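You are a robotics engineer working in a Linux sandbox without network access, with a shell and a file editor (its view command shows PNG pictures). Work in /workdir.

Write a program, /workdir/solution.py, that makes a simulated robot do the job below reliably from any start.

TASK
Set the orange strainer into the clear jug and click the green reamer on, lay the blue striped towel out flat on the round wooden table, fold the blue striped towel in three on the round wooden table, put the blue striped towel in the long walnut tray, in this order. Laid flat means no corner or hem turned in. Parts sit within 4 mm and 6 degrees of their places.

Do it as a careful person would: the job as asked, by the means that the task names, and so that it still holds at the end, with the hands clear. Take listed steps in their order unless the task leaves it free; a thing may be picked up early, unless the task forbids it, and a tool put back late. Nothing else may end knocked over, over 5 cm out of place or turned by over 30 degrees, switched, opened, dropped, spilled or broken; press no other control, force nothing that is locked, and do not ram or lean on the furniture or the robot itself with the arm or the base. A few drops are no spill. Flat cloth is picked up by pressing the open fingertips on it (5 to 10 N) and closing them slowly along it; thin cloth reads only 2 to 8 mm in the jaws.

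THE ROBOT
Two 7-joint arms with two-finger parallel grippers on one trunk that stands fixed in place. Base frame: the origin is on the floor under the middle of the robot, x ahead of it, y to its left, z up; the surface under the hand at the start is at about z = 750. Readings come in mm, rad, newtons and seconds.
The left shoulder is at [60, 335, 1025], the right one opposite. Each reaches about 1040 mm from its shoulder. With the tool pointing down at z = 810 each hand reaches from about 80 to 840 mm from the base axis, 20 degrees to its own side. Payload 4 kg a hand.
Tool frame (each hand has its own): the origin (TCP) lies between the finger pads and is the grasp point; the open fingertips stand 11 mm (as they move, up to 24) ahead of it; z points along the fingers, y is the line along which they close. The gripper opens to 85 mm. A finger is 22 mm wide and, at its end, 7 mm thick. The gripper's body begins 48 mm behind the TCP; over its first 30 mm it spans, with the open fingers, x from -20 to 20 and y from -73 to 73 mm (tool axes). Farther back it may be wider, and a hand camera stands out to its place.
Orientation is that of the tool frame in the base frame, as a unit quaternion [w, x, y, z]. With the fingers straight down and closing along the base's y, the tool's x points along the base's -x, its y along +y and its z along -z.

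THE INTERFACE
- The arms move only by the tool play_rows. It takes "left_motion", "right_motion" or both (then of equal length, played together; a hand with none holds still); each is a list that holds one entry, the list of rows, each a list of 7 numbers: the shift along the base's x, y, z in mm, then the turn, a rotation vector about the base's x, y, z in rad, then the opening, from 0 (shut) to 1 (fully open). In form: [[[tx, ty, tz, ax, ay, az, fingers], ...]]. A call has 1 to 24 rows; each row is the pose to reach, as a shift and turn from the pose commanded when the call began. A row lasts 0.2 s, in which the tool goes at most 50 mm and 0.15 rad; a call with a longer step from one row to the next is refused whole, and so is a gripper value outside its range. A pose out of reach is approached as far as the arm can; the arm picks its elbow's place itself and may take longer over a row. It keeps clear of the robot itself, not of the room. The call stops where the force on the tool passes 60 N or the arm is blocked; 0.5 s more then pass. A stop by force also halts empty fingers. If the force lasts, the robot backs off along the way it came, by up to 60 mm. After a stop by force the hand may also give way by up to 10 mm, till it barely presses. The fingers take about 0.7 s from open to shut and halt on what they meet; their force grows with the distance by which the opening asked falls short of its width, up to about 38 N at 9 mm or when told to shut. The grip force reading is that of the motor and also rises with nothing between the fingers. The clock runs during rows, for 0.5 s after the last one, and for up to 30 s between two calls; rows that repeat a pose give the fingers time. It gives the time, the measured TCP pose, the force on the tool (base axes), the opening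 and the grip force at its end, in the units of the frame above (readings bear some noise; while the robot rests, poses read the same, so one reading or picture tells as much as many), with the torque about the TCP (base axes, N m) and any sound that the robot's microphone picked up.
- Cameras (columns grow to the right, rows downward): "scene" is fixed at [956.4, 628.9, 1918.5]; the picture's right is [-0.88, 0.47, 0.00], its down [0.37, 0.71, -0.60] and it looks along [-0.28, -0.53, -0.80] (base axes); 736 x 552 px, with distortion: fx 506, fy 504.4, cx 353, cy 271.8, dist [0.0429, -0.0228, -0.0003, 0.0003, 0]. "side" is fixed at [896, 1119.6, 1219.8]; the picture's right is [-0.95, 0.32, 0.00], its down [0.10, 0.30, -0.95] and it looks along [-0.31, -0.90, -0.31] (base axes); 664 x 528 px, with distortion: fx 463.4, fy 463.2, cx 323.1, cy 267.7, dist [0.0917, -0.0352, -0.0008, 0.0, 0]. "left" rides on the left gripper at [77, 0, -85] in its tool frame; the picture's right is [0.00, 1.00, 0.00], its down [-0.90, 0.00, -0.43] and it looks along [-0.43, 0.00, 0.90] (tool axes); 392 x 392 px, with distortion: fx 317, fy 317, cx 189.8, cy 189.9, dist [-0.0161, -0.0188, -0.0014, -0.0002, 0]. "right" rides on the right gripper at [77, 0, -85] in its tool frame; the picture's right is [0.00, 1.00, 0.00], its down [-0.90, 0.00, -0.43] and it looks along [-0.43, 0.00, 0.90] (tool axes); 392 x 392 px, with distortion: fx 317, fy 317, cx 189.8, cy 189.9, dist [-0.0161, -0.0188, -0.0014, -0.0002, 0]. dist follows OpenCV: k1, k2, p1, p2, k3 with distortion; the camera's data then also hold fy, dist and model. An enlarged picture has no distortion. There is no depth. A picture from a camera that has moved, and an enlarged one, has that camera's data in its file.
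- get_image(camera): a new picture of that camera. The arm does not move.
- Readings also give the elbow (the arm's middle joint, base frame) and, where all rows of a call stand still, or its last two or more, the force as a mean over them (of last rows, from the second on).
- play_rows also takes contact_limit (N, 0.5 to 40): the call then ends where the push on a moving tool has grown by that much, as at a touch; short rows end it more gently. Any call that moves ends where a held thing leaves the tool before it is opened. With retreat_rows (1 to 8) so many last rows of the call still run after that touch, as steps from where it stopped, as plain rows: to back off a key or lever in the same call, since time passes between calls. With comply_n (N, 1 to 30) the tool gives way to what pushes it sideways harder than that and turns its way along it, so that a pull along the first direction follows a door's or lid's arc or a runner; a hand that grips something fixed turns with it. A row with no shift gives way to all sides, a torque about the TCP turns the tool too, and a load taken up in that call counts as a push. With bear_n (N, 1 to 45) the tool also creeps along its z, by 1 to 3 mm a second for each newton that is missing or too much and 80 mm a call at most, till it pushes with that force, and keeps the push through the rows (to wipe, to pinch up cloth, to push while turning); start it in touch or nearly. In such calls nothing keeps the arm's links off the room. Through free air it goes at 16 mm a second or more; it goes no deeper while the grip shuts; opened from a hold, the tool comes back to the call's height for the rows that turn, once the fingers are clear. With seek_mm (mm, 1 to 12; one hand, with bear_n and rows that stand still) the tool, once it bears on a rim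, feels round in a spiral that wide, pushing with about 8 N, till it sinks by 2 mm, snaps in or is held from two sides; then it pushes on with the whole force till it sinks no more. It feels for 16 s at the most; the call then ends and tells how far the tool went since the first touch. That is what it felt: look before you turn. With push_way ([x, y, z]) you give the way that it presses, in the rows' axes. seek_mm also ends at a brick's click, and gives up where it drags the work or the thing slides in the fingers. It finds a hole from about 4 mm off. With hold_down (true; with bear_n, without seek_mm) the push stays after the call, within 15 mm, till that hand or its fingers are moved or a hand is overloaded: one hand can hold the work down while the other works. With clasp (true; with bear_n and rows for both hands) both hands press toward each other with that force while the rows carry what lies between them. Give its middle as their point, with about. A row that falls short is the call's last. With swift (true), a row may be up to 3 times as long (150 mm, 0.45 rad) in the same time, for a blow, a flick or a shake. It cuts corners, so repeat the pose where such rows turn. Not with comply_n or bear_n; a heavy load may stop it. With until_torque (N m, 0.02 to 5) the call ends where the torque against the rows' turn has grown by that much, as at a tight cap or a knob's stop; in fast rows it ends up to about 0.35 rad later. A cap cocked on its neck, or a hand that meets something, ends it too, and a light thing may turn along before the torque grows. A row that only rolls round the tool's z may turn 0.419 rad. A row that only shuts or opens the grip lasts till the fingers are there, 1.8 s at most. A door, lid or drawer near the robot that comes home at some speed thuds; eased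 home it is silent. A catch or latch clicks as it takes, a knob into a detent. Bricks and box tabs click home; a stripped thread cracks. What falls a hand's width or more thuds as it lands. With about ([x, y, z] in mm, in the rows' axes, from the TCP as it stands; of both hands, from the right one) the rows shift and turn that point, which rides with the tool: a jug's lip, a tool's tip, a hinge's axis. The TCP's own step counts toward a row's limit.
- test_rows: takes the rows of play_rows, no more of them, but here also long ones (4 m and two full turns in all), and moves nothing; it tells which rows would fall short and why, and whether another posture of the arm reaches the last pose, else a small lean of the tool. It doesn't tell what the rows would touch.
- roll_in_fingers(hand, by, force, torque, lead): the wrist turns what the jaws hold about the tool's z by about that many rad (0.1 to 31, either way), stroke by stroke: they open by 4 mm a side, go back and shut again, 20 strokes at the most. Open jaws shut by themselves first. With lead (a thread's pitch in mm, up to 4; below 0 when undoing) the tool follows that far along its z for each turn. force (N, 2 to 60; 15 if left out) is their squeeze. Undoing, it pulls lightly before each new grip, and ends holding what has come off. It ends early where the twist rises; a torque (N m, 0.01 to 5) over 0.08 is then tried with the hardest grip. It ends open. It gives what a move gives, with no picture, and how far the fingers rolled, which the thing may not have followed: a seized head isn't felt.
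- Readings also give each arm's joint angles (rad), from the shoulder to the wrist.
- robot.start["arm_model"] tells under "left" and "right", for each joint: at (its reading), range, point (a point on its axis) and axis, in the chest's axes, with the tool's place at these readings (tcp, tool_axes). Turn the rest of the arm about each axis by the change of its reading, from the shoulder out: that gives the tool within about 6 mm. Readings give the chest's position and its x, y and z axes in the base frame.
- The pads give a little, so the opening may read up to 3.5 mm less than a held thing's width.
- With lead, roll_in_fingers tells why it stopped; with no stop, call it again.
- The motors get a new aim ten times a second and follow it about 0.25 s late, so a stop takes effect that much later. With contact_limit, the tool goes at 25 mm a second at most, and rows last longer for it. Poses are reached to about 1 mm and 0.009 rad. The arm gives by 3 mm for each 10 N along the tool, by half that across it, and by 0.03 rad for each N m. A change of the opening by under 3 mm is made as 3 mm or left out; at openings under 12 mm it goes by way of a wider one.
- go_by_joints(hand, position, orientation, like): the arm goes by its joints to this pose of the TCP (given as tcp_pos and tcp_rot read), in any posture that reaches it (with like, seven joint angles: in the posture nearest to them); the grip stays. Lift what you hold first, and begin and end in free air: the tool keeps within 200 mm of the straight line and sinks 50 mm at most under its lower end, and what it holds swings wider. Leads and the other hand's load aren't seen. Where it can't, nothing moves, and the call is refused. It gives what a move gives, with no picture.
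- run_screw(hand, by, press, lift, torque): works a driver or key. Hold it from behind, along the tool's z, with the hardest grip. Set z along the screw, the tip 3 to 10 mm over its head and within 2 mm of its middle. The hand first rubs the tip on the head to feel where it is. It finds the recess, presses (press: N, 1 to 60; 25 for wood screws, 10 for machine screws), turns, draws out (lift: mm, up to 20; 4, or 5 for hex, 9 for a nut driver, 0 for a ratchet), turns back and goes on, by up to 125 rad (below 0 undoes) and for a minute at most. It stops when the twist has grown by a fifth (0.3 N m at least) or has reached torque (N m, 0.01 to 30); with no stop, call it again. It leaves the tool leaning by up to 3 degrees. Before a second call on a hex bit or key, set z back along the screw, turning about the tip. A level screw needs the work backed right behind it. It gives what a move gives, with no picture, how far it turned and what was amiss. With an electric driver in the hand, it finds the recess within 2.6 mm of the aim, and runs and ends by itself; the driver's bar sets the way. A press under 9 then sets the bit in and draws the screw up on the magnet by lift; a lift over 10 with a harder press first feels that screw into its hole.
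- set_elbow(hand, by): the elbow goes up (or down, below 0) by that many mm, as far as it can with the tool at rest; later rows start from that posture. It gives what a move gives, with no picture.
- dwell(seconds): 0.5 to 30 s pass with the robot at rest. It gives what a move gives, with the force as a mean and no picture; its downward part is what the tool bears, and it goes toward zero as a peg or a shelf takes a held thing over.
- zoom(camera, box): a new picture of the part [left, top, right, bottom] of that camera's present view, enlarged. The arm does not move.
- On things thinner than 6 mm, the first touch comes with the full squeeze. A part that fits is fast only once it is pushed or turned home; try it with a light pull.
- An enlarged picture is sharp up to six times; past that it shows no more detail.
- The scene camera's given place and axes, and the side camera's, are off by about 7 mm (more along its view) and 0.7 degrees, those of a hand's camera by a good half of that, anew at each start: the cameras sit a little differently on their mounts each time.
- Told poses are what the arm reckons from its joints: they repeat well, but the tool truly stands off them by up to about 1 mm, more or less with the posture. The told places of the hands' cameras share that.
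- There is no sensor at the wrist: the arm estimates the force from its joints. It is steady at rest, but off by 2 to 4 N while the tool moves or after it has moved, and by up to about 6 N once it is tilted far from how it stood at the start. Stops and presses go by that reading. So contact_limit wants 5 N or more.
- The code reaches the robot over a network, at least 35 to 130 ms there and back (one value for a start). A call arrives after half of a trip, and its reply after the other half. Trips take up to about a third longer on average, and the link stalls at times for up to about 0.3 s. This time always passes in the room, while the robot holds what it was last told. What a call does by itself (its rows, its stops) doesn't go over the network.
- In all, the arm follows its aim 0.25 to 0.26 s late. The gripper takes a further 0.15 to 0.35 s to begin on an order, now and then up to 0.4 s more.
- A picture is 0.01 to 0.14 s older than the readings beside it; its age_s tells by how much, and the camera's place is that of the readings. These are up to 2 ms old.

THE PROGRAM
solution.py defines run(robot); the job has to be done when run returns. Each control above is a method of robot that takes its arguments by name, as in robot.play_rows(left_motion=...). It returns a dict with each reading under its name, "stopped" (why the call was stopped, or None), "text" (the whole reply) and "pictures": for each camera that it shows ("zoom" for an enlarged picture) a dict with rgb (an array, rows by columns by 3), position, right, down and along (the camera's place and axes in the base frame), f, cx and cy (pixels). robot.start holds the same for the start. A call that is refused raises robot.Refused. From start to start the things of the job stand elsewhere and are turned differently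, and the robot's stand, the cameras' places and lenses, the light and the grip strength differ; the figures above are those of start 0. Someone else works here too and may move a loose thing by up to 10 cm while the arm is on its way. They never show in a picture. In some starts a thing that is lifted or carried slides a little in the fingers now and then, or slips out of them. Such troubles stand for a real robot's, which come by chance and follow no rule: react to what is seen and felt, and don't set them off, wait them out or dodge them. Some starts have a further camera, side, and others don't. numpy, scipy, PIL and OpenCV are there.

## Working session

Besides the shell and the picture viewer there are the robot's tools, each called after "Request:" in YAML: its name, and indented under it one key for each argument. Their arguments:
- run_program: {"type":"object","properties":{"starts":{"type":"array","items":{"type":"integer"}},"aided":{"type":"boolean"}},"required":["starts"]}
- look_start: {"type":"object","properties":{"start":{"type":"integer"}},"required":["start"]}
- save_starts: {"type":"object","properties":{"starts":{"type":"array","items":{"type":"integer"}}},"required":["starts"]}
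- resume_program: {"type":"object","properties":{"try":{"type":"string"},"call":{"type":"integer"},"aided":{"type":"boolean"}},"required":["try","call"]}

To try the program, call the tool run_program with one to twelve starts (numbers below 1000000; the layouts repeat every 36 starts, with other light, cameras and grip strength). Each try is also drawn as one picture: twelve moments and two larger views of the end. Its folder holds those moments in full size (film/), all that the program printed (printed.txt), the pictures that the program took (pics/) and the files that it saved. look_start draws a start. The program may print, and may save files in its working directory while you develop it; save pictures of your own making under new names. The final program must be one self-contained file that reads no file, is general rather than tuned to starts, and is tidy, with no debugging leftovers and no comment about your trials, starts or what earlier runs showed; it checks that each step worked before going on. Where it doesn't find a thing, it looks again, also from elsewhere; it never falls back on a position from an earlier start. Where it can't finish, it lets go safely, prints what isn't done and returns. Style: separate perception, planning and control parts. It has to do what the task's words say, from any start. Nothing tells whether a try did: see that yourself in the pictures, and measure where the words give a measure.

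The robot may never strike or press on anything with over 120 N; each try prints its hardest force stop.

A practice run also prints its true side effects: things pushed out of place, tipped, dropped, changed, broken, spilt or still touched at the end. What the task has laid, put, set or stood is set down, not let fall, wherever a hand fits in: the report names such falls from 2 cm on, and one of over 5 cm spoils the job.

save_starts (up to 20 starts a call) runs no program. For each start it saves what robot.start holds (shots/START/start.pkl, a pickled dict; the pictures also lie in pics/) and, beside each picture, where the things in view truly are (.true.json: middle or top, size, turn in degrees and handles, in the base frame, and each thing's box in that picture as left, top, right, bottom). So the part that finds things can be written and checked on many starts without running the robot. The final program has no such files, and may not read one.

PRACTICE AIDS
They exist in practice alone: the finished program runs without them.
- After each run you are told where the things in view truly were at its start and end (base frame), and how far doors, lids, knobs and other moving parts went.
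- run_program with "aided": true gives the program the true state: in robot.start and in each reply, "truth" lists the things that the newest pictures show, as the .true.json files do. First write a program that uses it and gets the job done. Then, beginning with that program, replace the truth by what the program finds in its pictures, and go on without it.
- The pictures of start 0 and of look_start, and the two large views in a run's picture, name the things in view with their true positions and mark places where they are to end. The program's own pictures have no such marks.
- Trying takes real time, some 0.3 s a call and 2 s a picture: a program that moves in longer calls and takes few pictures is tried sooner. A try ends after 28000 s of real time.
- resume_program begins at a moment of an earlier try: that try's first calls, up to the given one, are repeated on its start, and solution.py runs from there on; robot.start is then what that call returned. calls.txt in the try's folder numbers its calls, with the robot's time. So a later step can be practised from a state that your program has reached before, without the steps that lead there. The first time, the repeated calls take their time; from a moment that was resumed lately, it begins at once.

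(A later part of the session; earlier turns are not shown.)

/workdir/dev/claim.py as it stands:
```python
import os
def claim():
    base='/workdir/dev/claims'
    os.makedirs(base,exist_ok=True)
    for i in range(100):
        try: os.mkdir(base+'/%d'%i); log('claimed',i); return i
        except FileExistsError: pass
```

```bash
cd /workdir; cat src/54_towel.py
```

```text
PINCH_OPENING, PINCH_FORCE, PINCH_INSET, PINCH_LIFT = 46.0, 7.0, 20.0, 25.0
HEM_BITE, HEM_BITE_INSET = 36.0, 14.0
GATHERED_OPENING, RELEASE_OPENING = 13.0, 62.0
DIAGONAL = float(np.hypot(TOWEL_LENGTH, TOWEL_WIDTH))
DIAGONAL_ANGLE = float(np.degrees(np.arctan2(TOWEL_LENGTH, TOWEL_WIDTH)))  # from a short hem
HEM_SPAN = TOWEL_WIDTH - 2 * PINCH_INSET
HANGING_LENGTH = TOWEL_LENGTH - PINCH_INSET - PINCH_OPENING / 2  # of the cloth below fingers that hold a short hem
HEM_RELEASE_HEIGHT, HEM_LEAN, FARTHEST_HANG = 9.0, 50.0, 500
LAYING_SKEW = 2.5  # by which the hanging towel turns clockwise as it is laid
LANDING_SLANT = -6.5
TOWEL_STEPS = ["lay the towel out flat", "fold the towel in three", "put the towel in the tray"]
STRIP_OPENING, STRIP_INSET, STRIP_STAGES = 70.0, 33.0, (46.0, 22.0)
STRIP_READINGS = (3.7, 7.8)  # between which the jaws hold all layers of the folded towel
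STRIP_HANG = TOWEL_WIDTH - STRIP_INSET - STRIP_OPENING / 2
MOST_VAIN_TRIES, MOST_RELAYS, MOST_STOWINGS, MOST_FOLDS = 3, 7, 4, 3
MOST_DISORDER = 0.05


class TowelWork:
    """Flattens, folds and stows the towel."""

    def __init__(self, place):
        self.place, self.arms, self.planner = place, place.arms, place.planner
        self.lane = choose_lane(place.table_centre, self.planner.obstacles.values())
        self.expected, self.let_go_at = self.lane.at(200), None
        self.to_diagonal = {}  # for each hand, the angle from its heading to the diagonal from the corner it holds
        self.done, self.was_flat, self.is_neat = 0, False, False
        self.relays, self.folds, self.stowings = 0, 0, 0
        self.vain_tries, self.touch_ups, self.loosened_to, self.dented_end = 0, [], None, np.zeros(2)

    # ---------------------------------------------------------------- looking

    def shape_in(self, views, target):
        return TowelShape(views, target, self.planner.surface(target) + 2, self.planner.obstacles["press tray"])

    def observe(self):
        """The towel's shape from two slants, so that no glare hides a hem."""
        target, back = self.expected, at_height(self.lane.axis, 0)
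        for distance in (560, 640, 640):
            views = [self.place.look("right", target - back * shift, distance, self.lane.angle, slant)
                     for shift, slant in ((0, 0), (60, 16))]
            shape = self.shape_in(views, target)
            if not shape.cut.any():
                break
            target = at_height((shape.centre + shape.outline[shape.cut].mean(axis=0)) / 2, TABLE_Z)
        return shape

    def observe_near(self, hand, target):
        """The part of the towel round a target, seen by one hand while the other holds on."""
        views = [self.place.look(hand, target, 300, self.planner.bearing(hand, target), slant) for slant in (-6, 14)]
        return self.shape_in(views, target)

    # ---------------------------------------------------------------- gripping and letting go

    def work_fingers(self, hands, openings):
        """Takes fingers that press on the cloth through openings; they keep up the press, but ease it to shut."""
        for opening, following in zip(openings, openings[1:]):
            self.arms.set_opening(hands, opening)
            excess = {hand: self.arms.force(hand)[2] - PINCH_FORCE * (following > 0) for hand in hands}
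            self.arms.move({hand: altered(self.arms.pose[hand], (0, 0, 0.5 * GIVE * excess[hand])) for hand in hands})
        self.arms.set_opening(hands, openings[-1])

    def pinch(self, grips, stages=(GATHERED_OPENING,)):
        """Presses the open fingertips on the cloth, shuts them by stages and lifts the cloth a little."""
        self.place.travel({hand: altered(grip, (0, 0, 28)) for hand, grip in grips.items()})
        self.arms.press_down(grips, PINCH_FORCE)
        self.work_fingers(grips, (*stages, 0.0))
        self.arms.shift(grips, PINCH_LIFT * UP, SLOW)
        if not all(self.arms.holds(hand) for hand in grips):
            raise StepFailed("a pinch missed the cloth")

    def let_go(self, hands, height=6.0):
        """Lowers what the hands hold to just over the table, opens them and draws them back off it."""
        z = max(self.planner.surface(self.arms.pose[hand]) for hand in hands) + height
        low = {hand: fingertips_at(self.arms.pose[hand], z) for hand in hands}
        self.arms.move(low, SLOW)
        opened = {hand: altered(pose, opening=RELEASE_OPENING) for hand, pose in low.items()}
        raised = {hand: max(pose, fingertips_at(pose, z), key=lambda p: p[HEIGHT]) for hand, pose in opened.items()}
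        self.arms.move(raised, rest=4)
        self.arms.move({hand: altered(pose, 25 * UP - 35 * tool_axes(pose)[:, 2]) for hand, pose in raised.items()}, 20)
        self.let_go_at = np.mean([pose[:2] for pose in low.values()], axis=0)

    def pinch_corner(self, hand, corner, best=None):
        """Pinches a corner across its short hem, of the two ways round rather that nearer to the heading `best`.

        With none given, it is the way that lets the wrist hold the diagonal toward the other hand.
        """
        across = near_axis(corner.heading(0), 15)
        best = corner.heading(90) + 90 * SIDE[hand] if best is None else best
        grip = self.place.choose(hand, self.planner.presses(
            hand, corner.place + PINCH_INSET * np.sqrt(2) * corner.inward, PINCH_OPENING,
            lambda yaw: np.minimum(across(yaw), 40) + 2.0 * (np.abs(wrap(yaw - best)) > 90)))
        self.pinch({hand: grip})
        self.to_diagonal[hand] = corner.heading(DIAGONAL_ANGLE) - grip[YAW]

    def hem_grips(self, hem):
        """Pinches at the two ends of a hem that close across it, the left hand's at the end more to the left."""
        along = unit(hem.right - hem.left)
        ends = [(hem.left, along, hem.inward_left), (hem.right, -along, hem.inward_right)]
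        ends.sort(key=lambda end: -end[0] @ left_of(self.lane.axis))
        choices = {}
        for hand, (corner, along, inward) in zip(HANDS, ends):
            across = near_axis(angle_of(left_of(unit(inward + 0.25 * along))), 25)
            choices[hand] = self.planner.presses(
                hand, corner + PINCH_INSET * (along + inward), PINCH_OPENING,
                lambda yaw: across(yaw) + (hand == "left") * (direction(yaw) @ along < 0))
        return self.planner.best_pair(choices)

    def held_line(self):
        return (self.arms.pose["left"] - self.arms.pose["right"])[:2]

    def carry_between(self, stations, span, across, to_line=None, lean=None, slants=()):
        """Carries the cloth between both hands through stations, with the line between them turned to `across`.

        The fingers' faces come to lie along that line, or at the angles `to_line`, and may end with a given lean.
        At the first stations the line may rise toward the left hand, by the angles `slants`.
        """
        start, line = (self.arms.pose["left"] + self.arms.pose["right"])[PLACE] / 2, self.held_line()
        turn = wrap(across - angle_of(line))
        middles = [start + (stations[0] - start) * share for share in (0.25, 0.5, 0.75)] + list(stations)
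        shares = [0.25, 0.5, 0.75] + [1.0] * len(stations)
        halves = [at_height(level * direction(angle_of(line) + share * turn), rise)
                  * (norm(line) + share * (span - norm(line))) / 2
                  for share, (level, rise) in zip(shares, direction(vec(0, 0, 0, *slants, *[0] * len(stations))))]
        waypoints = {}
        for hand in HANDS:
            pose, inward = self.arms.pose[hand], across + 180 * (hand == "left")
            miss = inward - pose[YAW] - turn
            yaw = pose[YAW] + turn + (wrap(miss - to_line[hand]) if to_line else wrap(miss, 180))
            yaw = self.within_roll(hand, yaw, stations[-1] + SIDE[hand] * halves[-1])
            waypoints[hand] = [altered(pose, SIDE[hand] * half, place=middle, yaw=pose[YAW] + share * (yaw - pose[YAW]))
                               for middle, half, share in zip(middles, halves, shares)]
        if lean is not None:
            ends = self.planner.best_pair({hand: self.planner.leaning(waypoints[hand][-1], lean) for hand in HANDS})
            waypoints = {hand: waypoints[hand][:-1] + [ends[hand]] for hand in HANDS}
        self.place.carry(waypoints, keep_end=lean is not None)

    def within_roll(self, hand, yaw, place):
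        bearing = self.planner.bearing(hand, place)
        return float(np.clip(yaw, bearing - 115, bearing + 115))

    # ---------------------------------------------------------------- laying flat

    def loosen(self, hem):
        """Pulls a heap long by the middle of a hem. What look like its corners may be folds; those that trail are real."""
        end = self.lane.at(538 if hem.inward @ self.lane.axis < 0 else 0, -5, 25)
        if norm(end[:2] - hem.middle) < 150:
            raise NoWay("there is no room to pull the heap long")
        self.pinch({"right": self.place.choose("right", self.planner.presses(
            "right", hem.middle + HEM_BITE_INSET * hem.inward, HEM_BITE, near_axis(angle_of(hem.inward), 15)))})
        pose = self.arms.pose["right"]
        self.place.carry({"right": [altered(pose, place=0.6 * pose[PLACE] + 0.4 * end + 60 * UP),
                                    altered(pose, place=end)]}, 20)
        self.let_go(["right"])
        self.expected, self.loosened_to = self.lane.at(260), end[:2]

    def take_any_corner(self, shape):
        """Pinches the best of the corners that the right hand reaches; one that was just held comes last."""
        def merit(corner):
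            just_held = self.let_go_at is not None and norm(corner.place - self.let_go_at) < 120
            return norm(corner.place - shape.centre) + 60 * corner.hemmed - 300 * just_held

        for corner in sorted(shape.corners, key=merit, reverse=True):
            with suppress(NoWay):
                return self.pinch_corner("right", corner)
        raise StepFailed("no corner of the towel is in reach")

    def draw_out(self):
        """Hangs the towel from the right hand and drags it along the lane's diagonal; returns the way it trails."""
        top, *way = [self.lane.at(*station) for station in (
            (45, 140, DIAGONAL + 25), (120, 100, DIAGONAL - 50), (535, -125, 20))]
        pose, trail = self.arms.pose["right"], unit((top - way[-1])[:2])
        hanging = altered(pose, place=top, yaw=self.within_roll(
            "right", wrap(angle_of(trail) - self.to_diagonal["right"]), way[-1]))
        self.place.carry({"right": [altered(pose, place=(pose[PLACE] + top) / 2), hanging]})
        self.shake("right")
        self.place.carry({"right": [altered(hanging, place=station) for station in way]})
        return trail

    def shake(self, hand):
        pose = self.arms.pose[hand]
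        strokes = [altered(pose, (0, 0, rise)) for rise in (-60, -60, 10, 10, -60, -60, 10, 10, 0)]
        self.arms.move({hand: strokes}, step=100, swift=True, rest=3)

    def find_opposite_corner(self):
        """Draws the towel out, and anew if need be, till the corner opposite the held one trails open."""
        for attempt in range(3):
            trail, held = self.draw_out(), self.arms.pose["right"][:2]
            corner = self.observe_near("left", at_height(held + trail * 450, TABLE_Z)).farthest_from(held)
            if norm(corner.place - held) > 400 and (corner.hemmed or attempt == 2):
                return corner
            self.place.travel({"left": self.place.rest_pose("left")})
        raise StepFailed("the towel has not come open")

    def spread(self, most):
        """Draws the hands apart till the cloth between them is taut, and eases it again."""
        line = self.held_line()
        apart = unit(line) * max(most - norm(line), 1) / 2
        if self.arms.move({hand: altered(self.arms.pose[hand], SIDE[hand] * apart) for hand in HANDS},
                          step=5, contact_limit=5):
            return norm(self.held_line()) - 14
        return norm(self.held_line()) - 4

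    def lay_doubled(self):
        """Lays the towel down doubled along the held diagonal, so that its two other corners lie open."""
        across = self.lane.angle + 90
        self.carry_between([self.lane.at(335, -15, 310)], norm(self.held_line()) - 5, across, to_line=self.to_diagonal)
        span = self.spread(490)
        self.carry_between([self.lane.at(325, -15, 270), self.lane.at(50, -15, 25)], span, across,
                           to_line=self.to_diagonal)

    def find_other_end(self, hand, held):
        """The free corner of the short hem that runs outward from a held corner of the doubled towel."""
        expected = held + 270 * direction(self.lane.angle + SIDE[hand] * (90 - DIAGONAL_ANGLE))
        for corner in sorted(self.observe_near(hand, at_height(expected, TABLE_Z)).corners,
                             key=lambda corner: norm(corner.place - expected)):
            if 215 < norm(held - corner.place) < 320 and abs(wrap(corner.heading(0) - angle_of(held - corner.place))) < 25:
                return corner
        raise StepFailed("the other end of the short hem was not found")

    def open_from_heap(self, shape):
        """Goes from one corner to the opposite one, then to both ends of a short hem, and lays the towel out."""
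        self.take_any_corner(shape)
        corner = self.find_opposite_corner()
        self.pinch_corner("left", corner)
        self.lay_doubled()
        free = "right" if corner.hem_side > 0 else "left"  # the other hand's short hem has come to lie on top
        self.let_go([free])
        self.pinch_corner(free, self.find_other_end(free, self.arms.pose[OTHER[free]][:2]), self.lane.angle)
        self.lay_outward()

    def lay_hem(self, stations, way, slants=()):
        span = np.clip(norm(self.held_line()), HEM_SPAN - 8, HEM_SPAN + 15)
        slope, end = np.tan(np.radians(LAYING_SKEW)), stations[-1][0]
        self.carry_between([self.lane.at(along, left + slope * (along - end), height) for along, left, height in stations],
                           span, self.lane.angle + 90 + LAYING_SKEW, lean=way * HEM_LEAN * self.lane.axis, slants=slants)
        self.let_go(HANDS, HEM_RELEASE_HEIGHT)
        self.touch_ups = [partial(self.pull_straight, way=-way), self.stroke_corner_out, self.stroke_corner_out]

    def lay_outward(self):
        """Hangs the towel from the held short hem over the lane's near end and lays it away from the robot."""
        hang, end = HANGING_LENGTH, HANGING_LENGTH + 42
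        self.lay_hem([(20, 0, hang + 45), (-20, 0, hang + 25), (50, 0, hang - 25), (260, 0, 175), (end - 40, 0, 50),
                      (end, 0, 38)], 1)

    def lay_inward(self):
        """Hangs the towel from the held short hem over the lane's far end and lays it toward the robot.

        One low corner lands first, on a sideways sweep, and then the other; so each trails and is not rolled under.
        """
        hang = HANGING_LENGTH
        far = next(along for along in range(FARTHEST_HANG, 0, -10) if all(self.planner.reaches(
            hand, self.lane.at(along, 100 + SIDE[hand] * HEM_SPAN / 2, hang + 45 - 15 * SIDE[hand])) for hand in HANDS))
        end = np.clip(far - hang - 55, 5, 20)
        self.lay_hem([(far - 60, 60, hang + 55), (far, 100, hang + 45), (far - 55, 40, hang), (far - 110, 35, hang - 45),
                      (far - 280, 9, 175), (end + 40, 0, 50), (end, 0, 38)], -1, [LANDING_SLANT] * 4)

    def slide(self, spots, stroke, opening=20.0, heading_cost=np.zeros_like):
        """Presses on the cloth at a spot for each hand, and slides it along by a stroke."""
        choices = {hand: self.planner.strokes(hand, spot, stroke, opening, heading_cost) for hand, spot in spots.items()}
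        presses = self.planner.best_pair(choices) if len(spots) == 2 else {
            hand: self.planner.best(hand, choices[hand], self.place.rest_pose(OTHER[hand]))[0] for hand in spots}
        self.place.travel({hand: altered(presses[hand], 45 * UP) if hand in spots else self.place.rest_pose(hand)
                           for hand in HANDS})
        self.arms.press_down(presses, 5)
        self.arms.shift(spots, stroke, 8)
        self.arms.shift(spots, 40 * UP, 20)

    def slide_hem(self, outline, way, strokes):
        """Slides the towel under both hands by its far or near short hem (way 1 or -1), by the first possible stroke."""
        axis, (length, width) = direction(outline.angle), outline.size
        hem = outline.centre + way * (length / 2 - 24) * axis
        for stroke, inset in product(strokes, (25, 50)):
            with suppress(NoWay):
                return self.slide({hand: hem + SIDE[hand] * (width / 2 - inset) * left_of(axis) for hand in HANDS}, stroke)
        raise NoWay("the hands do not reach the hem")

    def pull_straight(self, shape, way):
        """Pulls at one short hem, which draws out the ridges at the other."""
        outline = shape.rectangle()
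        self.slide_hem(outline, way, [way * pull * direction(outline.angle) for pull in (48, 30)])

    def pull_home(self, shape):
        """Pulls an open towel back to the lane's near end, where the hands reach both of its hems."""
        outline = shape.rectangle()
        stroke = self.lane.origin - (outline.centre - outline.size[0] / 2 * direction(outline.angle))
        if shape.area < 0.8 * TOWEL_AREA or norm(stroke) < 25 or stroke @ direction(outline.angle) > 0:
            raise NoWay("the towel cannot be pulled nearer")
        self.slide_hem(outline, -1, [stroke])

    def stroke_corner_out(self, shape):
        """Slides the corner that falls most short of its place out to that place."""
        if not is_nearly_flat(shape, 35.0):
            raise NoWay("more is amiss than a corner")
        ideal, actual, inward = bluntest_corner(shape)
        hand = "left" if (ideal - shape.centre) @ left_of(self.lane.axis) > 0 else "right"
        self.slide({hand: actual + 12 * inward}, ideal - actual - 2 * inward)

    def usable_hems(self, shape):
        """The short hems to lay the towel by, best first: whole, square to the stripes and not just let go of.

        They have to lie open, but for the trailing end of a heap that was just pulled long. Of a nearly flat
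        towel the best is the one with the bluntest corner, for a pinch may open a corner that is turned under.
        """
        def merit(hem):
            just_held = self.let_go_at is not None and norm(hem.middle - self.let_go_at) < 200
            skew = abs(wrap(angle_of(hem.right - hem.left) + 90 - shape.rectangle().angle, 180))
            return min(hem.length, TOWEL_WIDTH - 10) + 20 * hem.square_ends - 12 * max(skew, 4) - 60 * just_held

        def is_usable(hem):
            lies_open = hem.length > TOWEL_WIDTH - 35 and (hem.square_ends == 2 or shape.area > 0.8 * TOWEL_AREA)
            return lies_open or self.loosened_to is not None and norm(hem.middle - self.loosened_to) > 200

        hems = sorted(filter(is_usable, shape.hems()), key=merit, reverse=True)
        if is_nearly_flat(shape, 45.0):
            self.relays += 1
            hems.insert(0, ideal_hem(shape, bluntest_corner(shape)[0]))
        return hems

    def take_hem(self, grips):
        """Pinches both ends of a hem and draws out the pleats between them."""
        self.pinch(grips)
        self.loosened_to = None
        if norm(self.held_line()) < HEM_SPAN - 30:
            self.arms.shift(HANDS, (0, 0, 40), 20)
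            if all(self.spread(HEM_SPAN - 10) < HEM_SPAN - 50 for _ in range(3)):
                raise StepFailed("what the hands hold is not one whole hem")

    def flatten_once(self, shape):
        """Does the next thing that opens the towel."""
        if shape.area > 0.87 * TOWEL_AREA:
            self.vain_tries = 0
            while self.touch_ups:
                with suppress(NoWay):
                    return self.touch_ups.pop(0)(shape)
        self.touch_ups = []
        for hem in self.usable_hems(shape) if self.vain_tries < MOST_VAIN_TRIES else ():
            try:
                grips = self.hem_grips(hem)
            except NoWay:
                with suppress(NoWay):
                    return self.pull_home(shape)
                continue
            self.vain_tries += 1
            self.take_hem(grips)
            return self.lay_outward() if hem.inward @ self.lane.axis < 0 else self.lay_inward()
        self.vain_tries, self.loosened_to = 0, None
        if max(shape.rectangle().size) < 280:
            for hem in sorted(shape.hems(), key=lambda hem: hem.waviness - 3 * hem.square_ends):
                with suppress(NoWay):
                    return self.loosen(hem)
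        self.vain_tries = 1
        return self.open_from_heap(shape)

    # ---------------------------------------------------------------- folding and stowing

    def crease_grips(self, crease, axis, width):
        """Pinches across a crease, as near to its two ends as the hands get."""
        for inset in (PINCH_INSET, 32.0, 44.0):
            with suppress(NoWay):
                return self.planner.best_pair({hand: self.planner.presses(
                    hand, crease + SIDE[hand] * (width / 2 - inset) * left_of(axis), PINCH_OPENING,
                    near_axis(angle_of(axis) + 90, 20)) for hand in HANDS})
        raise NoWay("the hands do not reach the crease")

    def fold(self, outline):
        """Lifts the towel across its far third's crease and lays that crease on the near hem, in a zigzag."""
        axis, (length, width) = direction(outline.angle), outline.size
        crease = outline.centre + (length / 2 - THIRD) * axis
        self.pinch(self.crease_grips(crease, axis, width))
        arc = [(55, 70), (150, 110), (235, 58), (2 * THIRD - 18, 0)]
        self.place.carry_unturned([at_height(-back * axis, rise) for back, rise in arc], 20)
        self.let_go(HANDS, 12.0)
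        self.expected = at_height(outline.centre - THIRD * axis, TABLE_Z)

    def pinch_layers(self, shape, end):
        """Pinches the three layers at an end of the folded towel.

        Jaws that read too little lack a layer, and those that read too much are propped open and would lose one.
        Then they spread the cloth out again, which leaves a dent, so that the other end can be tried.
        """
        spot = shape.edge_toward(end) - STRIP_INSET * end
        self.pinch({"right": self.place.choose("right", self.planner.presses(
            "right", spot, STRIP_OPENING, near_axis(angle_of(end) + 90, 8)))}, STRIP_STAGES)
        if self.stowings < MOST_STOWINGS and not STRIP_READINGS[0] < self.arms.width("right") < STRIP_READINGS[1]:
            self.dented_end = end
            self.arms.shift(["right"], -PINCH_LIFT * UP, SLOW)
            self.work_fingers(["right"], (*STRIP_STAGES[::-1], STRIP_OPENING))
            raise StepFailed("the jaws did not hold all three layers")
        self.dented_end = np.zeros(2)

    def lift_folded(self, shape):
        """Hangs the folded towel from its neater end; returns the angle from that end's way to the hand's heading."""
        outline = shape.rectangle()
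        ends = [side * left_of(direction(outline.angle)) for side in (1, -1)]
        for end in sorted(ends, key=lambda end: shape.disorder(end) - 0.004 * end.sum() + end @ self.dented_end):
            with suppress(NoWay):
                self.pinch_layers(shape, end)
                pose = self.arms.pose["right"]
                lifted = altered(pose, place=at_height(outline.centre + 30 * end, TABLE_Z + STRIP_HANG + 90))
                self.place.carry({"right": [altered(pose, (*(-30 * end), 110)), lifted]})
                return 90.0 * np.sign(wrap(pose[YAW] - angle_of(end)))
        raise NoWay("no end of the folded towel is in reach")

    def stow(self, shape):
        """Draws the hanging, folded towel in over the tray's near wall, which combs its layers, and pats it down."""
        tray = self.place.relocate_tray("walnut tray")
        to_heading = self.lift_folded(shape)
        axis, wall, hang = direction(tray.angle), -tray.size[0] / 2, STRIP_HANG
        last = hang - TOWEL_WIDTH / 2 + 12
        stations = [(wall - 50, hang + 80), (wall - 50, hang + 10), (wall - 20, hang - 12), (wall + 50, hang - 55),
                    (wall + 165, hang - 140), (last - 25, 50), (last, 30)]
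        way = [make_pose(at_height(tray.centre + along * axis, TABLE_Z + tray.wall + rise), tray.angle + to_heading,
                         opening=0.0) for along, rise in stations]
        way[-1] = self.place.choose("right", self.planner.leaning(way[-1], HEM_LEAN * axis))
        self.expected = at_height(tray.centre, TABLE_Z)
        self.place.carry({"right": way}, 24, keep_end=True)
        self.let_go(["right"], 10.0)
        with suppress(NoWay):
            self.slide({"right": tray.centre + (TOWEL_WIDTH / 2 - 20) * axis}, 10 * axis, 50.0, near_axis(tray.angle, 10))

    # ---------------------------------------------------------------- recovering

    def put_down_what_is_held(self):
        """Takes empty hands away and lays whatever is still held on the lane."""
        for hand in HANDS:
            if not self.arms.holds(hand):
                self.arms.set_opening([hand], max(RELEASE_OPENING, self.arms.pose[hand][OPENING]))
                self.place.withdraw(hand)
        holding = [hand for hand in HANDS if self.arms.holds(hand)]
        if not holding:
            return
        if max(self.arms.pose[hand][HEIGHT] for hand in holding) > TABLE_Z + 60:
            half = min(norm(self.held_line()), 240) / 2 if len(holding) == 2 else 0
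            self.place.carry({hand: [altered(self.arms.pose[hand], place=self.lane.at(along, SIDE[hand] * half, height))
                                     for along, height in ((40, 520), (330, 30))] for hand in holding})
        self.let_go(holding)

    # ---------------------------------------------------------------- the steps

    def lies_free(self, shape):
        """Whether the towel lies along the lane, on the table and clear of all things."""
        return (norm(shape.outline - self.place.table_centre).max() < TABLE_RADIUS + 2
                and abs(wrap(shape.rectangle().angle - self.lane.angle, 180)) < 20
                and all(block.gap_in_plan(shape.outline).min() > -2 for block in self.planner.obstacles.values()))

    def lies_in_tray(self, shape):
        return self.place.relocate_tray("walnut tray").gap_in_plan(shape.outline).max() < 0

    def next_step(self):
        """Looks at the towel and does what is next; tells whether nothing was left to do."""
        shape = self.observe()
        self.expected = self.lane.at(200)
        if self.done and is_folded(shape) and (self.folds == MOST_FOLDS or not shape.has_seam()):
            self.done = 3 if self.stowings and self.lies_in_tray(shape) else 2
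            self.is_neat = shape.disorder() < MOST_DISORDER and not shape.has_seam()
            if self.done == 3 and (self.is_neat or (self.stowings, self.folds) == (MOST_STOWINGS, MOST_FOLDS)):
                return True
            if self.stowings < MOST_STOWINGS:
                self.done, self.stowings = 2, self.stowings + 1
                self.stow(shape)
                return False
        if (is_flat(shape) or self.relays >= MOST_RELAYS and is_nearly_flat(shape)) and self.lies_free(shape):
            self.done, self.was_flat = 1, is_flat(shape)
            self.stowings, self.folds = 0, min(self.folds + 1, MOST_FOLDS)
            with suppress(NoWay):
                self.fold(shape.rectangle())
                return False
        if self.done and not is_nearly_flat(shape):
            self.touch_ups, self.vain_tries = [], MOST_VAIN_TRIES  # the creases of a folded towel would pass for hems
        self.done = 0
        self.flatten_once(shape)
        return False

    def finish(self):
        """Does the three steps; returns those that are not done."""
        repeat_till_done(self.next_step, self.put_down_what_is_held, 70)
        flaws = [("turn out every corner before folding", self.done and not self.was_flat),
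                 ("straighten the folded towel's top layer", self.done == 3 and not self.is_neat)]
        return [flaw for flaw, is_there in flaws if is_there] + TOWEL_STEPS[self.done:]


def run(robot):
    place = Workplace(robot)
    try:
        place.survey()
    except StepFailed as failure:
        print(f"Nothing is done: {failure}.")
        return
    undone = PressWork(place).finish() + TowelWork(place).finish()
    for hand in HANDS:
        with suppress(StepFailed):
            place.withdraw(hand)
    print("Not done: " + "; ".join(undone) + "." if undone else "All steps are done.")
```

```bash
cd /workdir; cat src/00_head.py src/22_towel.py
```

```text
"""Assemble the citrus press, then flatten the striped towel, fold it in three and put it in the tray.

The file has four parts: perception (pictures to places and shapes), planning (places to hand
poses and paths), control (paths to robot calls) and the task steps, which join them.
Lengths are in mm and angles in degrees, in the robot's base frame.
"""
import re
from contextlib import contextmanager, suppress
from dataclasses import dataclass, replace
from functools import partial
from itertools import permutations, product

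import cv2
import numpy as np
from scipy.ndimage import gaussian_filter1d, map_coordinates
from scipy.optimize import least_squares
from scipy.signal import fftconvolve
from scipy.spatial.distance import cdist
from scipy.spatial.transform import Rotation

HANDS = ("left", "right")
OTHER = {"left": "right", "right": "left"}
SIDE = {"left": 1, "right": -1}
UP = np.array([0.0, 0.0, 1.0])

# Sizes of the things.
TABLE_Z, TABLE_RADIUS = 750.0, 505.0
TOWEL_LENGTH, TOWEL_WIDTH, CLOTH_THICKNESS = 450.0, 300.0, 2.5
TOWEL_AREA, THIRD = TOWEL_LENGTH * TOWEL_WIDTH, TOWEL_LENGTH / 3
TRAYS = {"press tray": dict(size=(180.0, 180.0), height=12.0, wall=4.0),
         "walnut tray": dict(size=(370.0, 220.0), height=25.0, wall=5.0)}

# Sizes of a hand, in its tool frame.
FULL_OPENING = 85.0
FINGERTIP = 24.0
WRIST = 309.6
CAMERA_PLACE = np.array([77.0, 0.0, -85.0])
CAMERA_AXIS = np.array([-0.43, 0.0, 0.903])


class StepFailed(Exception):
    """A step did not go as planned; it may be tried anew after a fresh look."""


class NoWay(StepFailed):
    """No pose serves for a step, which therefore was not begun."""


class Slipped(StepFailed):
    """What a hand held has left it."""


def vec(*values):
    return np.array(values, float)


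def norm(v):
    return np.linalg.norm(v, axis=-1)


def unit(v):
    return np.asarray(v, float) / max(norm(v), 1e-9)


def direction(angle):
    return np.stack([np.cos(np.radians(angle)), np.sin(np.radians(angle))], axis=-1)


def angle_of(v):
    return np.degrees(np.arctan2(v[..., 1], v[..., 0]))


def left_of(v):
    return np.stack([-v[..., 1], v[..., 0]], axis=-1)


def wrap(angle, period=360.0):
    return (angle + period / 2) % period - period / 2


def at_height(place, z):
    return vec(place[0], place[1], z)


@dataclass
class Block:
    """An upright prism with rounded corners. With a wall it is a tray, whose floor is as thick as that wall."""
    centre: np.ndarray
    size: tuple
    angle: float
    top: float
    rounding: float = 15.0
    wall: float = 0.0

    @staticmethod
    def cylinder(centre, radius, top):
        return Block(np.asarray(centre[:2], float), (2 * radius, 2 * radius), 0.0, top, radius)

    def local(self, points):
        axis, offset = direction(self.angle), points[..., :2] - self.centre
        return np.stack([offset @ axis, offset @ left_of(axis)], axis=-1)

    def gap_in_plan(self, points):
        """Distance of points from the footprint, below zero inside it."""
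        excess = np.abs(self.local(points)) - (np.array(self.size) / 2 - self.rounding)
        return norm(np.maximum(excess, 0)) + np.minimum(excess.max(axis=-1), 0) - self.rounding

    def gap(self, points):
        """Distance of points from the prism or, of a tray, from its wall."""
        aside, above = self.gap_in_plan(points), points[..., 2] - self.top
        if self.wall:
            aside = np.maximum(aside, -aside - self.wall)
        return np.hypot(np.maximum(aside, 0), np.maximum(above, 0)) + np.minimum(np.maximum(aside, above), 0)


# ---------------------------------------------------------------- the towel

def blueness(image):
    red, blue = blur(image[..., 0], 0.8), blur(image[..., 2], 0.8)
    return (blue - red) / (blue + red + 20)


def towel_mask(image, shown, on_wood, cell):
    """Cells with towel in one top view: its blue stripes, and what is pale on the wood right beside them."""
    tone, lit = blueness(image), shown & (image[..., 2] > 50)
    bluish = tone[lit & (tone > 0.13)]
    blue = lit & (tone > (np.percentile(bluish, 60) - 0.19 if bluish.size > 500 else 1))
    blue = cv2.morphologyEx(blue.astype(np.uint8), cv2.MORPH_OPEN, np.ones((3, 3), np.uint8)) > 0
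    away = distance_to(blue) * cell
    between = distance_to(away > 12) * cell > 12
    stripes, around = between & (away > 3), shown & (away > 20) & (away < 60)
    if stripes.sum() * cell ** 2 < 200 or not around.any():
        return np.zeros_like(blue)
    white, wood = np.median(tone[stripes]), np.percentile(tone[around], 35)
    bright = image.mean(axis=2) > 0.5 * np.median(image[stripes])
    pale = (tone > (white + wood) / 2) & bright & (away < 14) & on_wood
    return blue | between | pale


@dataclass
class Corner:
    """A convex corner of the towel's outline; its short hem is to the left of `inward` if `hem_side` is 1."""
    place: np.ndarray
    inward: np.ndarray
    hem_side: int
    hemmed: bool
    turning: float
    index: int

    def heading(self, from_hem):
        """The direction at an angle from the short hem, counted over the cloth."""
        return float(angle_of(self.inward)) + self.hem_side * (45 - from_hem)


@dataclass
class Hem:
    """A stretch of the outline that runs across the stripes; seen from inside, `left` is its left end."""
    left: np.ndarray
    right: np.ndarray
    inward_left: np.ndarray
    inward_right: np.ndarray
    length: float
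    square_ends: int
    waviness: float

    @property
    def middle(self):
        return (self.left + self.right) / 2

    @property
    def inward(self):
        return unit(self.inward_left + self.inward_right)


class TowelShape:
    """The towel as it lies, from the outline that all given views agree on."""

    def __init__(self, views, centre, z, pale_tray):
        self.grid = Grid(np.asarray(centre, float), 450.0, 1.0, z)
        on_wood = pale_tray.gap_in_plan(self.grid.places()) > 5
        drawn = [self.grid.draw(view) for view in views]
        shown = np.any([seen for _, seen in drawn], axis=0)
        agreed = np.all([towel_mask(image, seen, on_wood, 1.0) | ~seen for image, seen in drawn], axis=0)
        mask = blur(agreed & shown, 1.5) > 0.5
        mask = largest_patch(distance_to(distance_to(mask) > 7) > 7)
        if mask.sum() < 4000:
            raise StepFailed("the towel is not in view")
        contour = max(cv2.findContours(mask.astype(np.uint8), cv2.RETR_EXTERNAL, cv2.CHAIN_APPROX_NONE)[0], key=len)
        self.mask = cv2.drawContours(np.zeros(mask.shape, np.uint8), [contour], 0, 1, -1) > 0
        self.area = float(self.mask.sum())
        self.centre = self.grid.place(np.argwhere(self.mask).mean(axis=0))
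        self.outline = even_outline(self.grid.place(contour[:, 0, ::-1]))
        self.cut = self.grid.sample(distance_to(~shown), self.outline) < 4
        inner = distance_to(~self.mask) > 5
        self.slopes = [gradient(blueness(image)) * (seen & inner) for image, seen in drawn]
        field = sum(slope ** 2 for slope in self.slopes)
        self.stripes = blur(field.real, 9) + 1j * blur(field.imag, 9)
        before = self.outline - np.roll(self.outline, 18, axis=0)
        self.turning = wrap(angle_of(np.roll(before, -18, axis=0)) - angle_of(before))
        self.corners = self._find_corners()

    def stripe_angle(self, places):
        return np.degrees(np.angle(self.grid.sample(self.stripes, np.atleast_2d(places)))) / 2 + 90

    def _stretch(self, index, first, last):
        return self.outline[(index + np.arange(min(first, last), max(first, last) + 1)) % len(self.outline)]

    def _find_corners(self):
        peaks = (self.turning > 36) & np.all([self.turning >= np.roll(self.turning, k) for k in range(-14, 15)], axis=0)
        return [self._describe_corner(index) for index in np.flatnonzero(peaks) if not self.cut[index]]

    def _describe_corner(self, index):
        place = self.outline[index]
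        sides = [fit_line(self._stretch(index, 8 * sign, 45 * sign), place) for sign in (1, -1)]
        (p, u, rough_u), (q, v, rough_v) = sides
        spread = float((angle_of(v) - angle_of(u)) % 360)
        if 50 < spread < 130:
            crossing = p + u * np.linalg.solve(np.column_stack([u, -v]), q - p)[0]
            place = crossing if norm(crossing - place) < 8 else place
        inward = direction(angle_of(u) + spread / 2)
        stripes = wrap(self.stripe_angle(place + 30 * inward)[0] - angle_of(inward), 180)
        hemmed = abs(spread - 90) < 15 and abs(abs(stripes) - 45) < 15 and max(rough_u, rough_v) < 1.5
        return Corner(place, inward, 1 if stripes < 0 else -1, hemmed, float(self.turning[index]), int(index))

    def _hem_between(self, first, second):
        run, chord = (second.index - first.index) % len(self.outline), norm(second.place - first.place)
        if not 110 < chord < TOWEL_WIDTH + 30 or run > chord + 150:
            return None
        points = self._stretch(first.index, 10, run - 10)
        tangents = (points[20:] - points[:-20]) / 20
        crossing = self.stripe_angle(points[10:-10] + 14 * left_of(tangents)) - angle_of(tangents)
        across = np.abs(wrap(crossing, 180)) > 62
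        length = across.sum() + 40.0
        offsets = np.abs((points - first.place) @ left_of(second.place - first.place)) / chord
        if length < 0.7 * chord or np.median(offsets) > 0.1 * chord or min(across[:10].mean(), across[-10:].mean()) < 0.5:
            return None
        return Hem(first.place, second.place, unit(left_of(tangents[0])), unit(left_of(tangents[-1])),
                   min(max(length, chord), run), int(first.hemmed) + int(second.hemmed), float(offsets.max()))

    def hems(self):
        """The longest stretches from corner to corner that run across the stripes, but for pleats in them."""
        found, used = [], set()
        pairs = sorted(permutations(self.corners, 2), key=lambda pair: -norm(pair[0].place - pair[1].place))
        for first, second in pairs:
            hem = None if first.index in used or second.index in used else self._hem_between(first, second)
            if hem:
                found.append(hem)
                run = (second.index - first.index) % len(self.outline)
                used |= set((first.index + np.arange(run + 1)) % len(self.outline))
        return found

    def rectangle(self):
        """The smallest rectangle round the towel; its first side is the one along the stripes."""
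        centre, size, angle = cv2.minAreaRect(self.outline.astype(np.float32))
        stripes = np.degrees(np.angle(self.stripes[self.mask].sum())) / 2 + 90
        if abs(wrap(angle - stripes, 180)) > 45:
            size, angle = size[::-1], angle + 90
        return Block(np.array(centre), size, wrap(angle, 180), self.grid.z, 0.0)

    def disorder(self, end=None):
        """The share of the area whose stripes run askew; with `end`, of those only the ones toward that side."""
        places = self.grid.places()[distance_to(~self.mask) > 8]
        askew = np.abs(wrap(self.stripe_angle(places) - self.rectangle().angle, 180)) > 15
        return float(np.mean(askew if end is None else askew & ((places - self.centre) @ end > 0)))

    def has_seam(self):
        """Whether, along a third of a folded towel, the edge of a layer breaks the stripes well inside its top face."""
        box = self.rectangle()
        across, along = np.meshgrid(*(np.arange(margin - size / 2, size / 2 - margin)
                                      for size, margin in zip(box.size, (32, 15))))
        places = box.centre + across[..., None] * direction(box.angle) + along[..., None] * direction(box.angle + 90)
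        ratios = []
        for slope in self.slopes:
            slope = self.grid.sample(slope, places) * np.exp(-1j * np.radians(box.angle))
            breaks = cv2.GaussianBlur(slope.real ** 2, (0, 0), 1.5, sigmaY=10)
            ratios.append(breaks.max(axis=1) / max(np.mean(slope.imag ** 2), 1e-9))
        return np.mean(np.max(ratios, axis=0) > 0.22) > 0.35

    def edge_toward(self, way):
        """Where a line from the middle of the towel's rectangle leaves the towel."""
        middle = self.rectangle().centre
        offsets = self.outline - middle
        return middle + way * np.max(offsets[np.abs(offsets @ left_of(way)) < 12] @ way)

    def farthest_from(self, place):
        """The outline's farthest point from a place, as a corner."""
        index = int(np.argmax(norm(self.outline - place[:2])))
        if self.cut[index]:
            raise StepFailed("the end of the towel is not in view")
        return self._describe_corner(index)


def ideal_corners(shape):
    """Where the four straight sides meet that fit the outline best, anticlockwise; None if there are no such sides."""
    box = shape.rectangle()
    local, lines = box.local(shape.outline), []
    for quarter in range(4):
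        normal = direction(90.0 * quarter)
        depth, width = box.size[quarter % 2] / 2, box.size[1 - quarter % 2] / 2
        near = local[(local @ normal > depth - 45) & (np.abs(local @ left_of(normal)) < width - 30)]
        if len(near) < width:
            return None
        line = np.polyfit(near @ left_of(normal), near @ normal, 1)
        for _ in range(3):
            kept = near[near @ normal > np.polyval(line, near @ left_of(normal)) - 2]
            line = np.polyfit(kept @ left_of(normal), kept @ normal, 1)
        lines.append((normal - line[0] * left_of(normal), line[1]))
    corners = np.array([np.linalg.solve([a, b], [p, q]) for (a, p), (b, q) in zip(lines, lines[1:] + lines[:1])])
    return box.centre + corners @ vec(direction(box.angle), direction(box.angle + 90))


def is_nearly_flat(shape, most_gap=24.0):
    """Whether the outline's sides have their full lengths, and it nowhere stays inside of them by more than a gap."""
    corners = ideal_corners(shape)
    if corners is None or shape.cut.any():
        return False
    sides = np.roll(corners, -1, axis=0) - corners
    border = (corners + np.linspace(0, 1, 60)[:, None, None] * sides).reshape(-1, 2)
    return (cdist(border, shape.outline).min(axis=1).max() < most_gap
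            and all(norm(sides) > vec(TOWEL_LENGTH, TOWEL_WIDTH, TOWEL_LENGTH, TOWEL_WIDTH) - 15))


def bluntest_corner(shape):
    """Of a nearly flat towel, the corner most short of its place: that place, its own, and the way inward."""
    corners = ideal_corners(shape)
    gaps = cdist(corners, shape.outline)
    worst = np.argmax(gaps.min(axis=1))
    inward = unit(unit(corners[worst - 1] - corners[worst]) + unit(corners[worst - 3] - corners[worst]))
    return corners[worst], shape.outline[np.argmin(gaps[worst])], inward


def ideal_hem(shape, near):
    """Of a nearly flat towel, the short hem nearest to a place, as it would lie with both corners open."""
    corners = ideal_corners(shape)
    first, second = min((corners[[3, 0]], corners[[1, 2]]), key=lambda ends: norm(ends.mean(axis=0) - near))
    inward = unit(left_of(second - first))
    return Hem(first, second, inward, inward, norm(second - first), 2, 0.0)


def is_flat(shape):
    """Whether the outline is the whole rectangle; a corner that is turned in shows as a blunt one."""
    return is_nearly_flat(shape, 14.5) and sum(corner.turning > 54 for corner in shape.corners) >= 4


def is_folded(shape):
    length, width = shape.rectangle().size
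    return (not shape.cut.any() and THIRD - 15 < length < THIRD + 32 and TOWEL_WIDTH - 28 < width < TOWEL_WIDTH + 32
            and shape.area > 0.78 * length * width)


def even_outline(points):
    """A closed outline, smoothed, anticlockwise and with a point at every mm."""
    points = gaussian_filter1d(points, 1.5, axis=0, mode="wrap")
    if np.sum(left_of(points) * np.roll(points, -1, axis=0)) < 0:
        points = points[::-1]
    points = np.vstack([points, points[:1]])
    run = np.concatenate([[0], np.cumsum(norm(np.diff(points, axis=0)))])
    return np.stack([np.interp(np.arange(0, run[-1]), run, column) for column in points.T], axis=-1)


def fit_line(points, origin):
    """Middle, direction away from the origin, and roughness of a row of points."""
    middle = points.mean(axis=0)
    along = np.linalg.svd(points - middle, full_matrices=False)[2][0]
    along = along if along @ (middle - origin) > 0 else -along
    return middle, along, float(np.std((points - middle) @ left_of(along)))
```

```bash
cd /workdir; cat dev/hooks.py dev/full.py tools/crops.py tools/build.sh; ls runs/079_start355 | head -50; cat runs/079_start355/printed.txt | tail -80
```

```text
# ---------------- dev hooks
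import traceback,time as _time,builtins,json as _json
np.set_printoptions(precision=1,suppress=True,linewidth=220)
_log=open('log.txt','w')
def log(*a):
    _log.write(' '.join(map(str,a))+'\n'); _log.flush()
_st=dict(n=0,truth={},clock=0,pics=0,shape=0,depth=0)
class Spy:
    def __init__(s,robot):
        s._r=robot; s.start=robot.start; s.start.setdefault('arm_model',{'left': {'point': [[60.0, 330.0, -128.4], [60.1, 335.4, 0.0], [117.9, 340.2, 202.4], [172.1, 333.2, 405.6], [342.5, 217.8, 371.9], [430.7, 161.8, 354.3], [430.6, 161.7, 186.8]], 'axis': [[0.0, 0.0, -1.0], [0.0273, 0.9996, 0.0], [0.2735, -0.0075, 0.9619], [0.51, 0.849, -0.1384], [0.8332, -0.5275, -0.166], [0.535, 0.8449, 0.0002], [-0.0002, 0.0004, -1.0]]}, 'right': {'point': [[60.0, -330.0, -128.4], [59.5, -335.4, 0.0], [124.8, -347.9, 199.7], [187.0, -349.1, 400.8], [349.1, -218.5, 387.8], [433.3, -154.6, 380.5], [432.9, -154.4, 213.0]], 'axis': [[0.0, 0.0, 1.0], [0.0936, 0.9956, 0.0], [-0.3133, 0.0295, -0.9492], [-0.5777, 0.7874, 0.2151], [-0.7953, -0.6023, 0.0688], [-0.6037, 0.7972, 0.0008], [0.0014, 0.0, 1.0]]}}); s.Refused=robot.Refused; s._t(robot.start)
    def _t(s,r):
        for t in r.get('truth',[]): _st['truth'][t['name']]=t
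        _st['clock']=r.get('clock',_st['clock'])
    def __getattr__(s,name):
        f=getattr(s._r,name)
        def g(**kw):
            r=f(**kw); _st['n']+=1; s._t(r)
            if name=='play_rows':
                hs=[h for h in HANDS if h+'_motion' in kw]
                extra=[l for l in r['text'].split('\n') if l and not l.startswith(('clock','left_','right_','chest','left joints','right joints'))]
                log('    %3d %6.1f n%d'%(_st['n'],r['clock'],len(kw[hs[0]+'_motion'][0])),*['| %s %s F%s w%.1f g%.0f s%.0f J%.0f,%.0f'%(h[0],np.array(r[h+'_tcp_pos']),np.array(r[h+'_contact_force']),r[h+'_gripper_width'],r[h+'_gripper_force'],swivel(r,h),*np.degrees(r[h+'_joint angles'][:2])) for h in hs],*[(e.split(';')[0] if 'as was asked' in e else e).replace('the force on the tool changed by as much as was asked','CONTACT')[:260] for e in extra])
                if extra and 'CONTACT' not in str(extra) and 'as was asked' not in str(extra): log('      J',*[np.degrees(r[h+'_joint angles']).round() for h in HANDS],*[np.array(r[h+'_elbow']) for h in HANDS])
            elif name=='set_elbow': log('    %3d %6.1f elbow %s %.0f -> s%.0f'%(_st['n'],r['clock'],kw['hand'],kw['by'],swivel(r,kw['hand'])),r['stopped'] or '')
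            return r
        return g
def swivel(r,h):
    S=vec(60,335*SIDE[h],1025); z=Rotation.from_quat(np.roll(r[h+'_tcp_rot'],-1)).as_matrix()[:,2]
    u=unit(np.array(r[h+'_tcp_pos'])-WRIST*z-S); up=unit(UP-u*u[2]); e=np.array(r[h+'_elbow'])-S
    return np.degrees(np.arctan2(e@np.cross(up,u),e@up))
def towel_truth():
    t=_st['truth'].get('blue striped towel')
    if not t: return ''
    c=np.array(t['own_corners']); return 'T%s S%s top%d open%.2f'%(c.astype(int).tolist(),','.join('%d'%v for v in norm((c-np.roll(c,-1,axis=0))[:,:2])),t['top_z'],t['lies_open'])
def four_sides(S):
    c=ideal_corners(S)
    if c is None: return np.zeros(4),np.inf
    sides=np.roll(c,-1,axis=0)-c; b=(c+np.linspace(0,1,60)[:,None,None]*sides).reshape(-1,2)
    return norm(sides)[[0,2,1,3]],cdist(b,S.outline).min(axis=1).max()
def trace(cls,*names):
    for name in names:
        def mk(f,name):
            def g(self,*a,**k):
                log('>> %s call %d t%.0f'%(name,_st['n'],_st['clock']))
                try: r=f(self,*a,**k)
                except Exception as e:
                    log('!! %s: %r'%(name,e)); raise
                if isinstance(r,(bool,np.bool_)): log('== %s -> %s'%(name,r))
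                return r
            return g
        if hasattr(cls,name): setattr(cls,name,mk(getattr(cls,name),name))
_init=TowelShape.__init__; _hs=TowelShape.has_seam
def _shape_init(S,views,*a):
    _init(S,views,*a); _st['shape']+=1
    im,seen=S.grid.draw(views[0]); im2,seen2=S.grid.draw(views[-1]); im[~seen]=im2[~seen]; seen=seen|seen2
    im=(np.clip(im,0,255)*(0.5+0.5*seen[...,None])).astype(np.uint8)
    px=lambda p:tuple(int(round(v)) for v in np.clip(S.grid.index(p),0,900)[::-1])
    for p,c in zip(S.outline,S.cut): cv2.circle(im,px(p),1,(255,0,255) if c else (255,255,0),-1)
    for c in S.corners: cv2.circle(im,px(c.place),8,(0,255,0) if c.hemmed else (255,0,0),2)
    for h in S.hems(): cv2.line(im,px(h.left),px(h.right),(0,255,255),2)
    for p in (_st['truth'].get('blue striped towel') or {}).get('own_corners',[]): cv2.circle(im,px(np.array(p)),4,(255,0,255),-1)
    r=S.rectangle(); im=np.ascontiguousarray(im[110:-110,170:-170][::-1,::-1])
    q,g=four_sides(S); txt='A%.3f %.0fx%.0f q%.0fx%.0f/%.0f/%.0f h%s'%(S.area/135000,*r.size,min(q[:2]),min(q[2:]),g,(sorted([c.turning for c in S.corners])[::-1]+[0]*4)[3],[int(h.length) for h in S.hems()])
    cv2.putText(im,'#%d '%(_st['shape'])+txt.split(' h')[0],(5,55),0,0.85,(255,255,0),2)
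    cv2.imwrite('shape%02d.jpg'%_st['shape'],im[...,::-1])
    txt+=' d%.3f'%S.disorder()+('S' if is_folded(S) and _hs(S) else '')
    log('## shape',_st['shape'],txt,'cut',int(S.cut.sum()),[(c.place.astype(int).tolist(),c.hem_side,int(c.hemmed)) for c in S.corners][:6],towel_truth())
TowelShape.__init__=_shape_init
trace(TowelWork,'loosen','take_hem','draw_out','find_other_end','lay_doubled','lay_outward','lay_inward','spread','pull_straight','pull_home','stroke_corner_out','put_down_what_is_held','pinch','fold','stow','let_go')
def truth_place(robot,cal=True):
    T=_st['truth']; w=Workplace(robot); C=np.array(T['round wooden table']['top'])[:2]; w.table_centre=C
    w.planner.obstacles={'walnut tray':Block(C+[-112,-275],(370.,220.),0,775,wall=5),'press tray':Block(C+[-177,280],(180.,180.),0,762,wall=4),
        'jug':Block.cylinder(C+[-217,240],32,830),'reamer':Block.cylinder(C+[-217,240],15,860)}
    if robot.start['clock']<1 and cal:
        keep=dict(w.planner.obstacles); PressWork(w).calibrate(); w.planner.obstacles=keep
    return w
trace(PressWork,'calibrate','take','set_on_base','press_reamer_down','put_back','release','locate','right_up')
_np=PressWork.note_parts
def _note_parts(self,view,*a):
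    seen=_np(self,view,*a); T=_st['truth']; N={JUG:'press jug',STRAINER:'press strainer',REAMER:'reamer'}
    log('   parts',*['%s %s%s'%(p.name[0],self.feet[p],(' e%s'%(self.feet[p]+UP*p.height/2-T[N[p]]['centre']) if N[p] in T else '')) for p in seen],'|',_st.pop('scores',''))
    return seen
PressWork.note_parts=_note_parts
_pf=Part.find
def _find(self,*a):
    r=_pf(self,*a); _st['scores']=_st.get('scores','')+' %s%.2f'%(self.name[0],r[1]); return r
Part.find=_find
_fm=fit_mount
def fit_mount(v,s):
    r=_fm(v,s); log('   mount',r[0],'%.2f'%r[1],[len(x) for x in s],_st.pop('scores','')); return r
def report(f): log('FAILED',f); print('Trying anew:',f)
_run=run; _ns=TowelWork.next_step
def _next(self):
    if _st['clock']>1000: self.observe(); log('STOP'); return True
    return _ns(self)
TowelWork.next_step=_next
def run(robot):
    _run(Spy(robot)); log('END',_st['clock'])
# crops.py cols height run_dir:shapeNo ... : whole towel crops -> view/e.jpg
import sys,glob,cv2,numpy as np
cols,H=int(sys.argv[1]),int(sys.argv[2]); ims=[]
for d in sys.argv[3:]:
    d,_,k=d.partition(':'); d='/workdir/runs/'+d.replace('_','_start'); fs=sorted(glob.glob(d+'/shape*.jpg'))
    if not fs: continue
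    for k in (k or '0').split(','):
        k=int(k); f=fs[k-1]; im=cv2.imread(f)
        y=((im[...,2]>200)&(im[...,1]>200)&(im[...,0]<110)); y[:70]=0; p=np.argwhere(y)
        lo,hi=(p.min(0),p.max(0)) if len(p) else (np.zeros(2,int),np.array(im.shape[:2])); c=(lo+hi)//2+400; r=int(max(hi-lo)/2+22)
        t=cv2.resize(np.pad(im,((400,400),(400,400),(0,0)))[c[0]-r:c[0]+r,c[1]-r:c[1]+r],(H,H),interpolation=cv2.INTER_AREA)
        cv2.putText(t,d.split('/')[-1].replace('start','')+' #'+f[-6:-4],(3,14),0,0.5,(0,255,255),1); ims.append(t)
while len(ims)%cols: ims.append(np.zeros_like(ims[0]))
cv2.imwrite('/workdir/view/e.jpg',np.vstack([np.hstack(ims[i:i+cols]) for i in range(0,len(ims),cols)]))
#!/bin/bash
cd /workdir
if [ -z "$1" ]; then cat src/*.py | sed -e :a -e '/^\n*$/{$d;N;ba' -e '}' > solution.py; else cat src/*.py dev/hooks.py dev/claim.py dev/$1.py > solution.py; fi
python3 -m py_compile solution.py && wc -l solution.py; date +%T
calls.txt
film
film.png
log.txt
pics
printed.txt
shape01.jpg
shape02.jpg
shape03.jpg
shape04.jpg
shape05.jpg
shape06.jpg
shape07.jpg
shape08.jpg
shape09.jpg
shape10.jpg
shape11.jpg
shape12.jpg
shape13.jpg
shape14.jpg
shape15.jpg
shape16.jpg
shape17.jpg
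shape18.jpg
shape19.jpg
shape20.jpg
shape21.jpg
shape22.jpg
shape23.jpg
solution.py
Trying anew: the towel is not in view
Trying anew: the other end of the short hem was not found
All steps are done.
```

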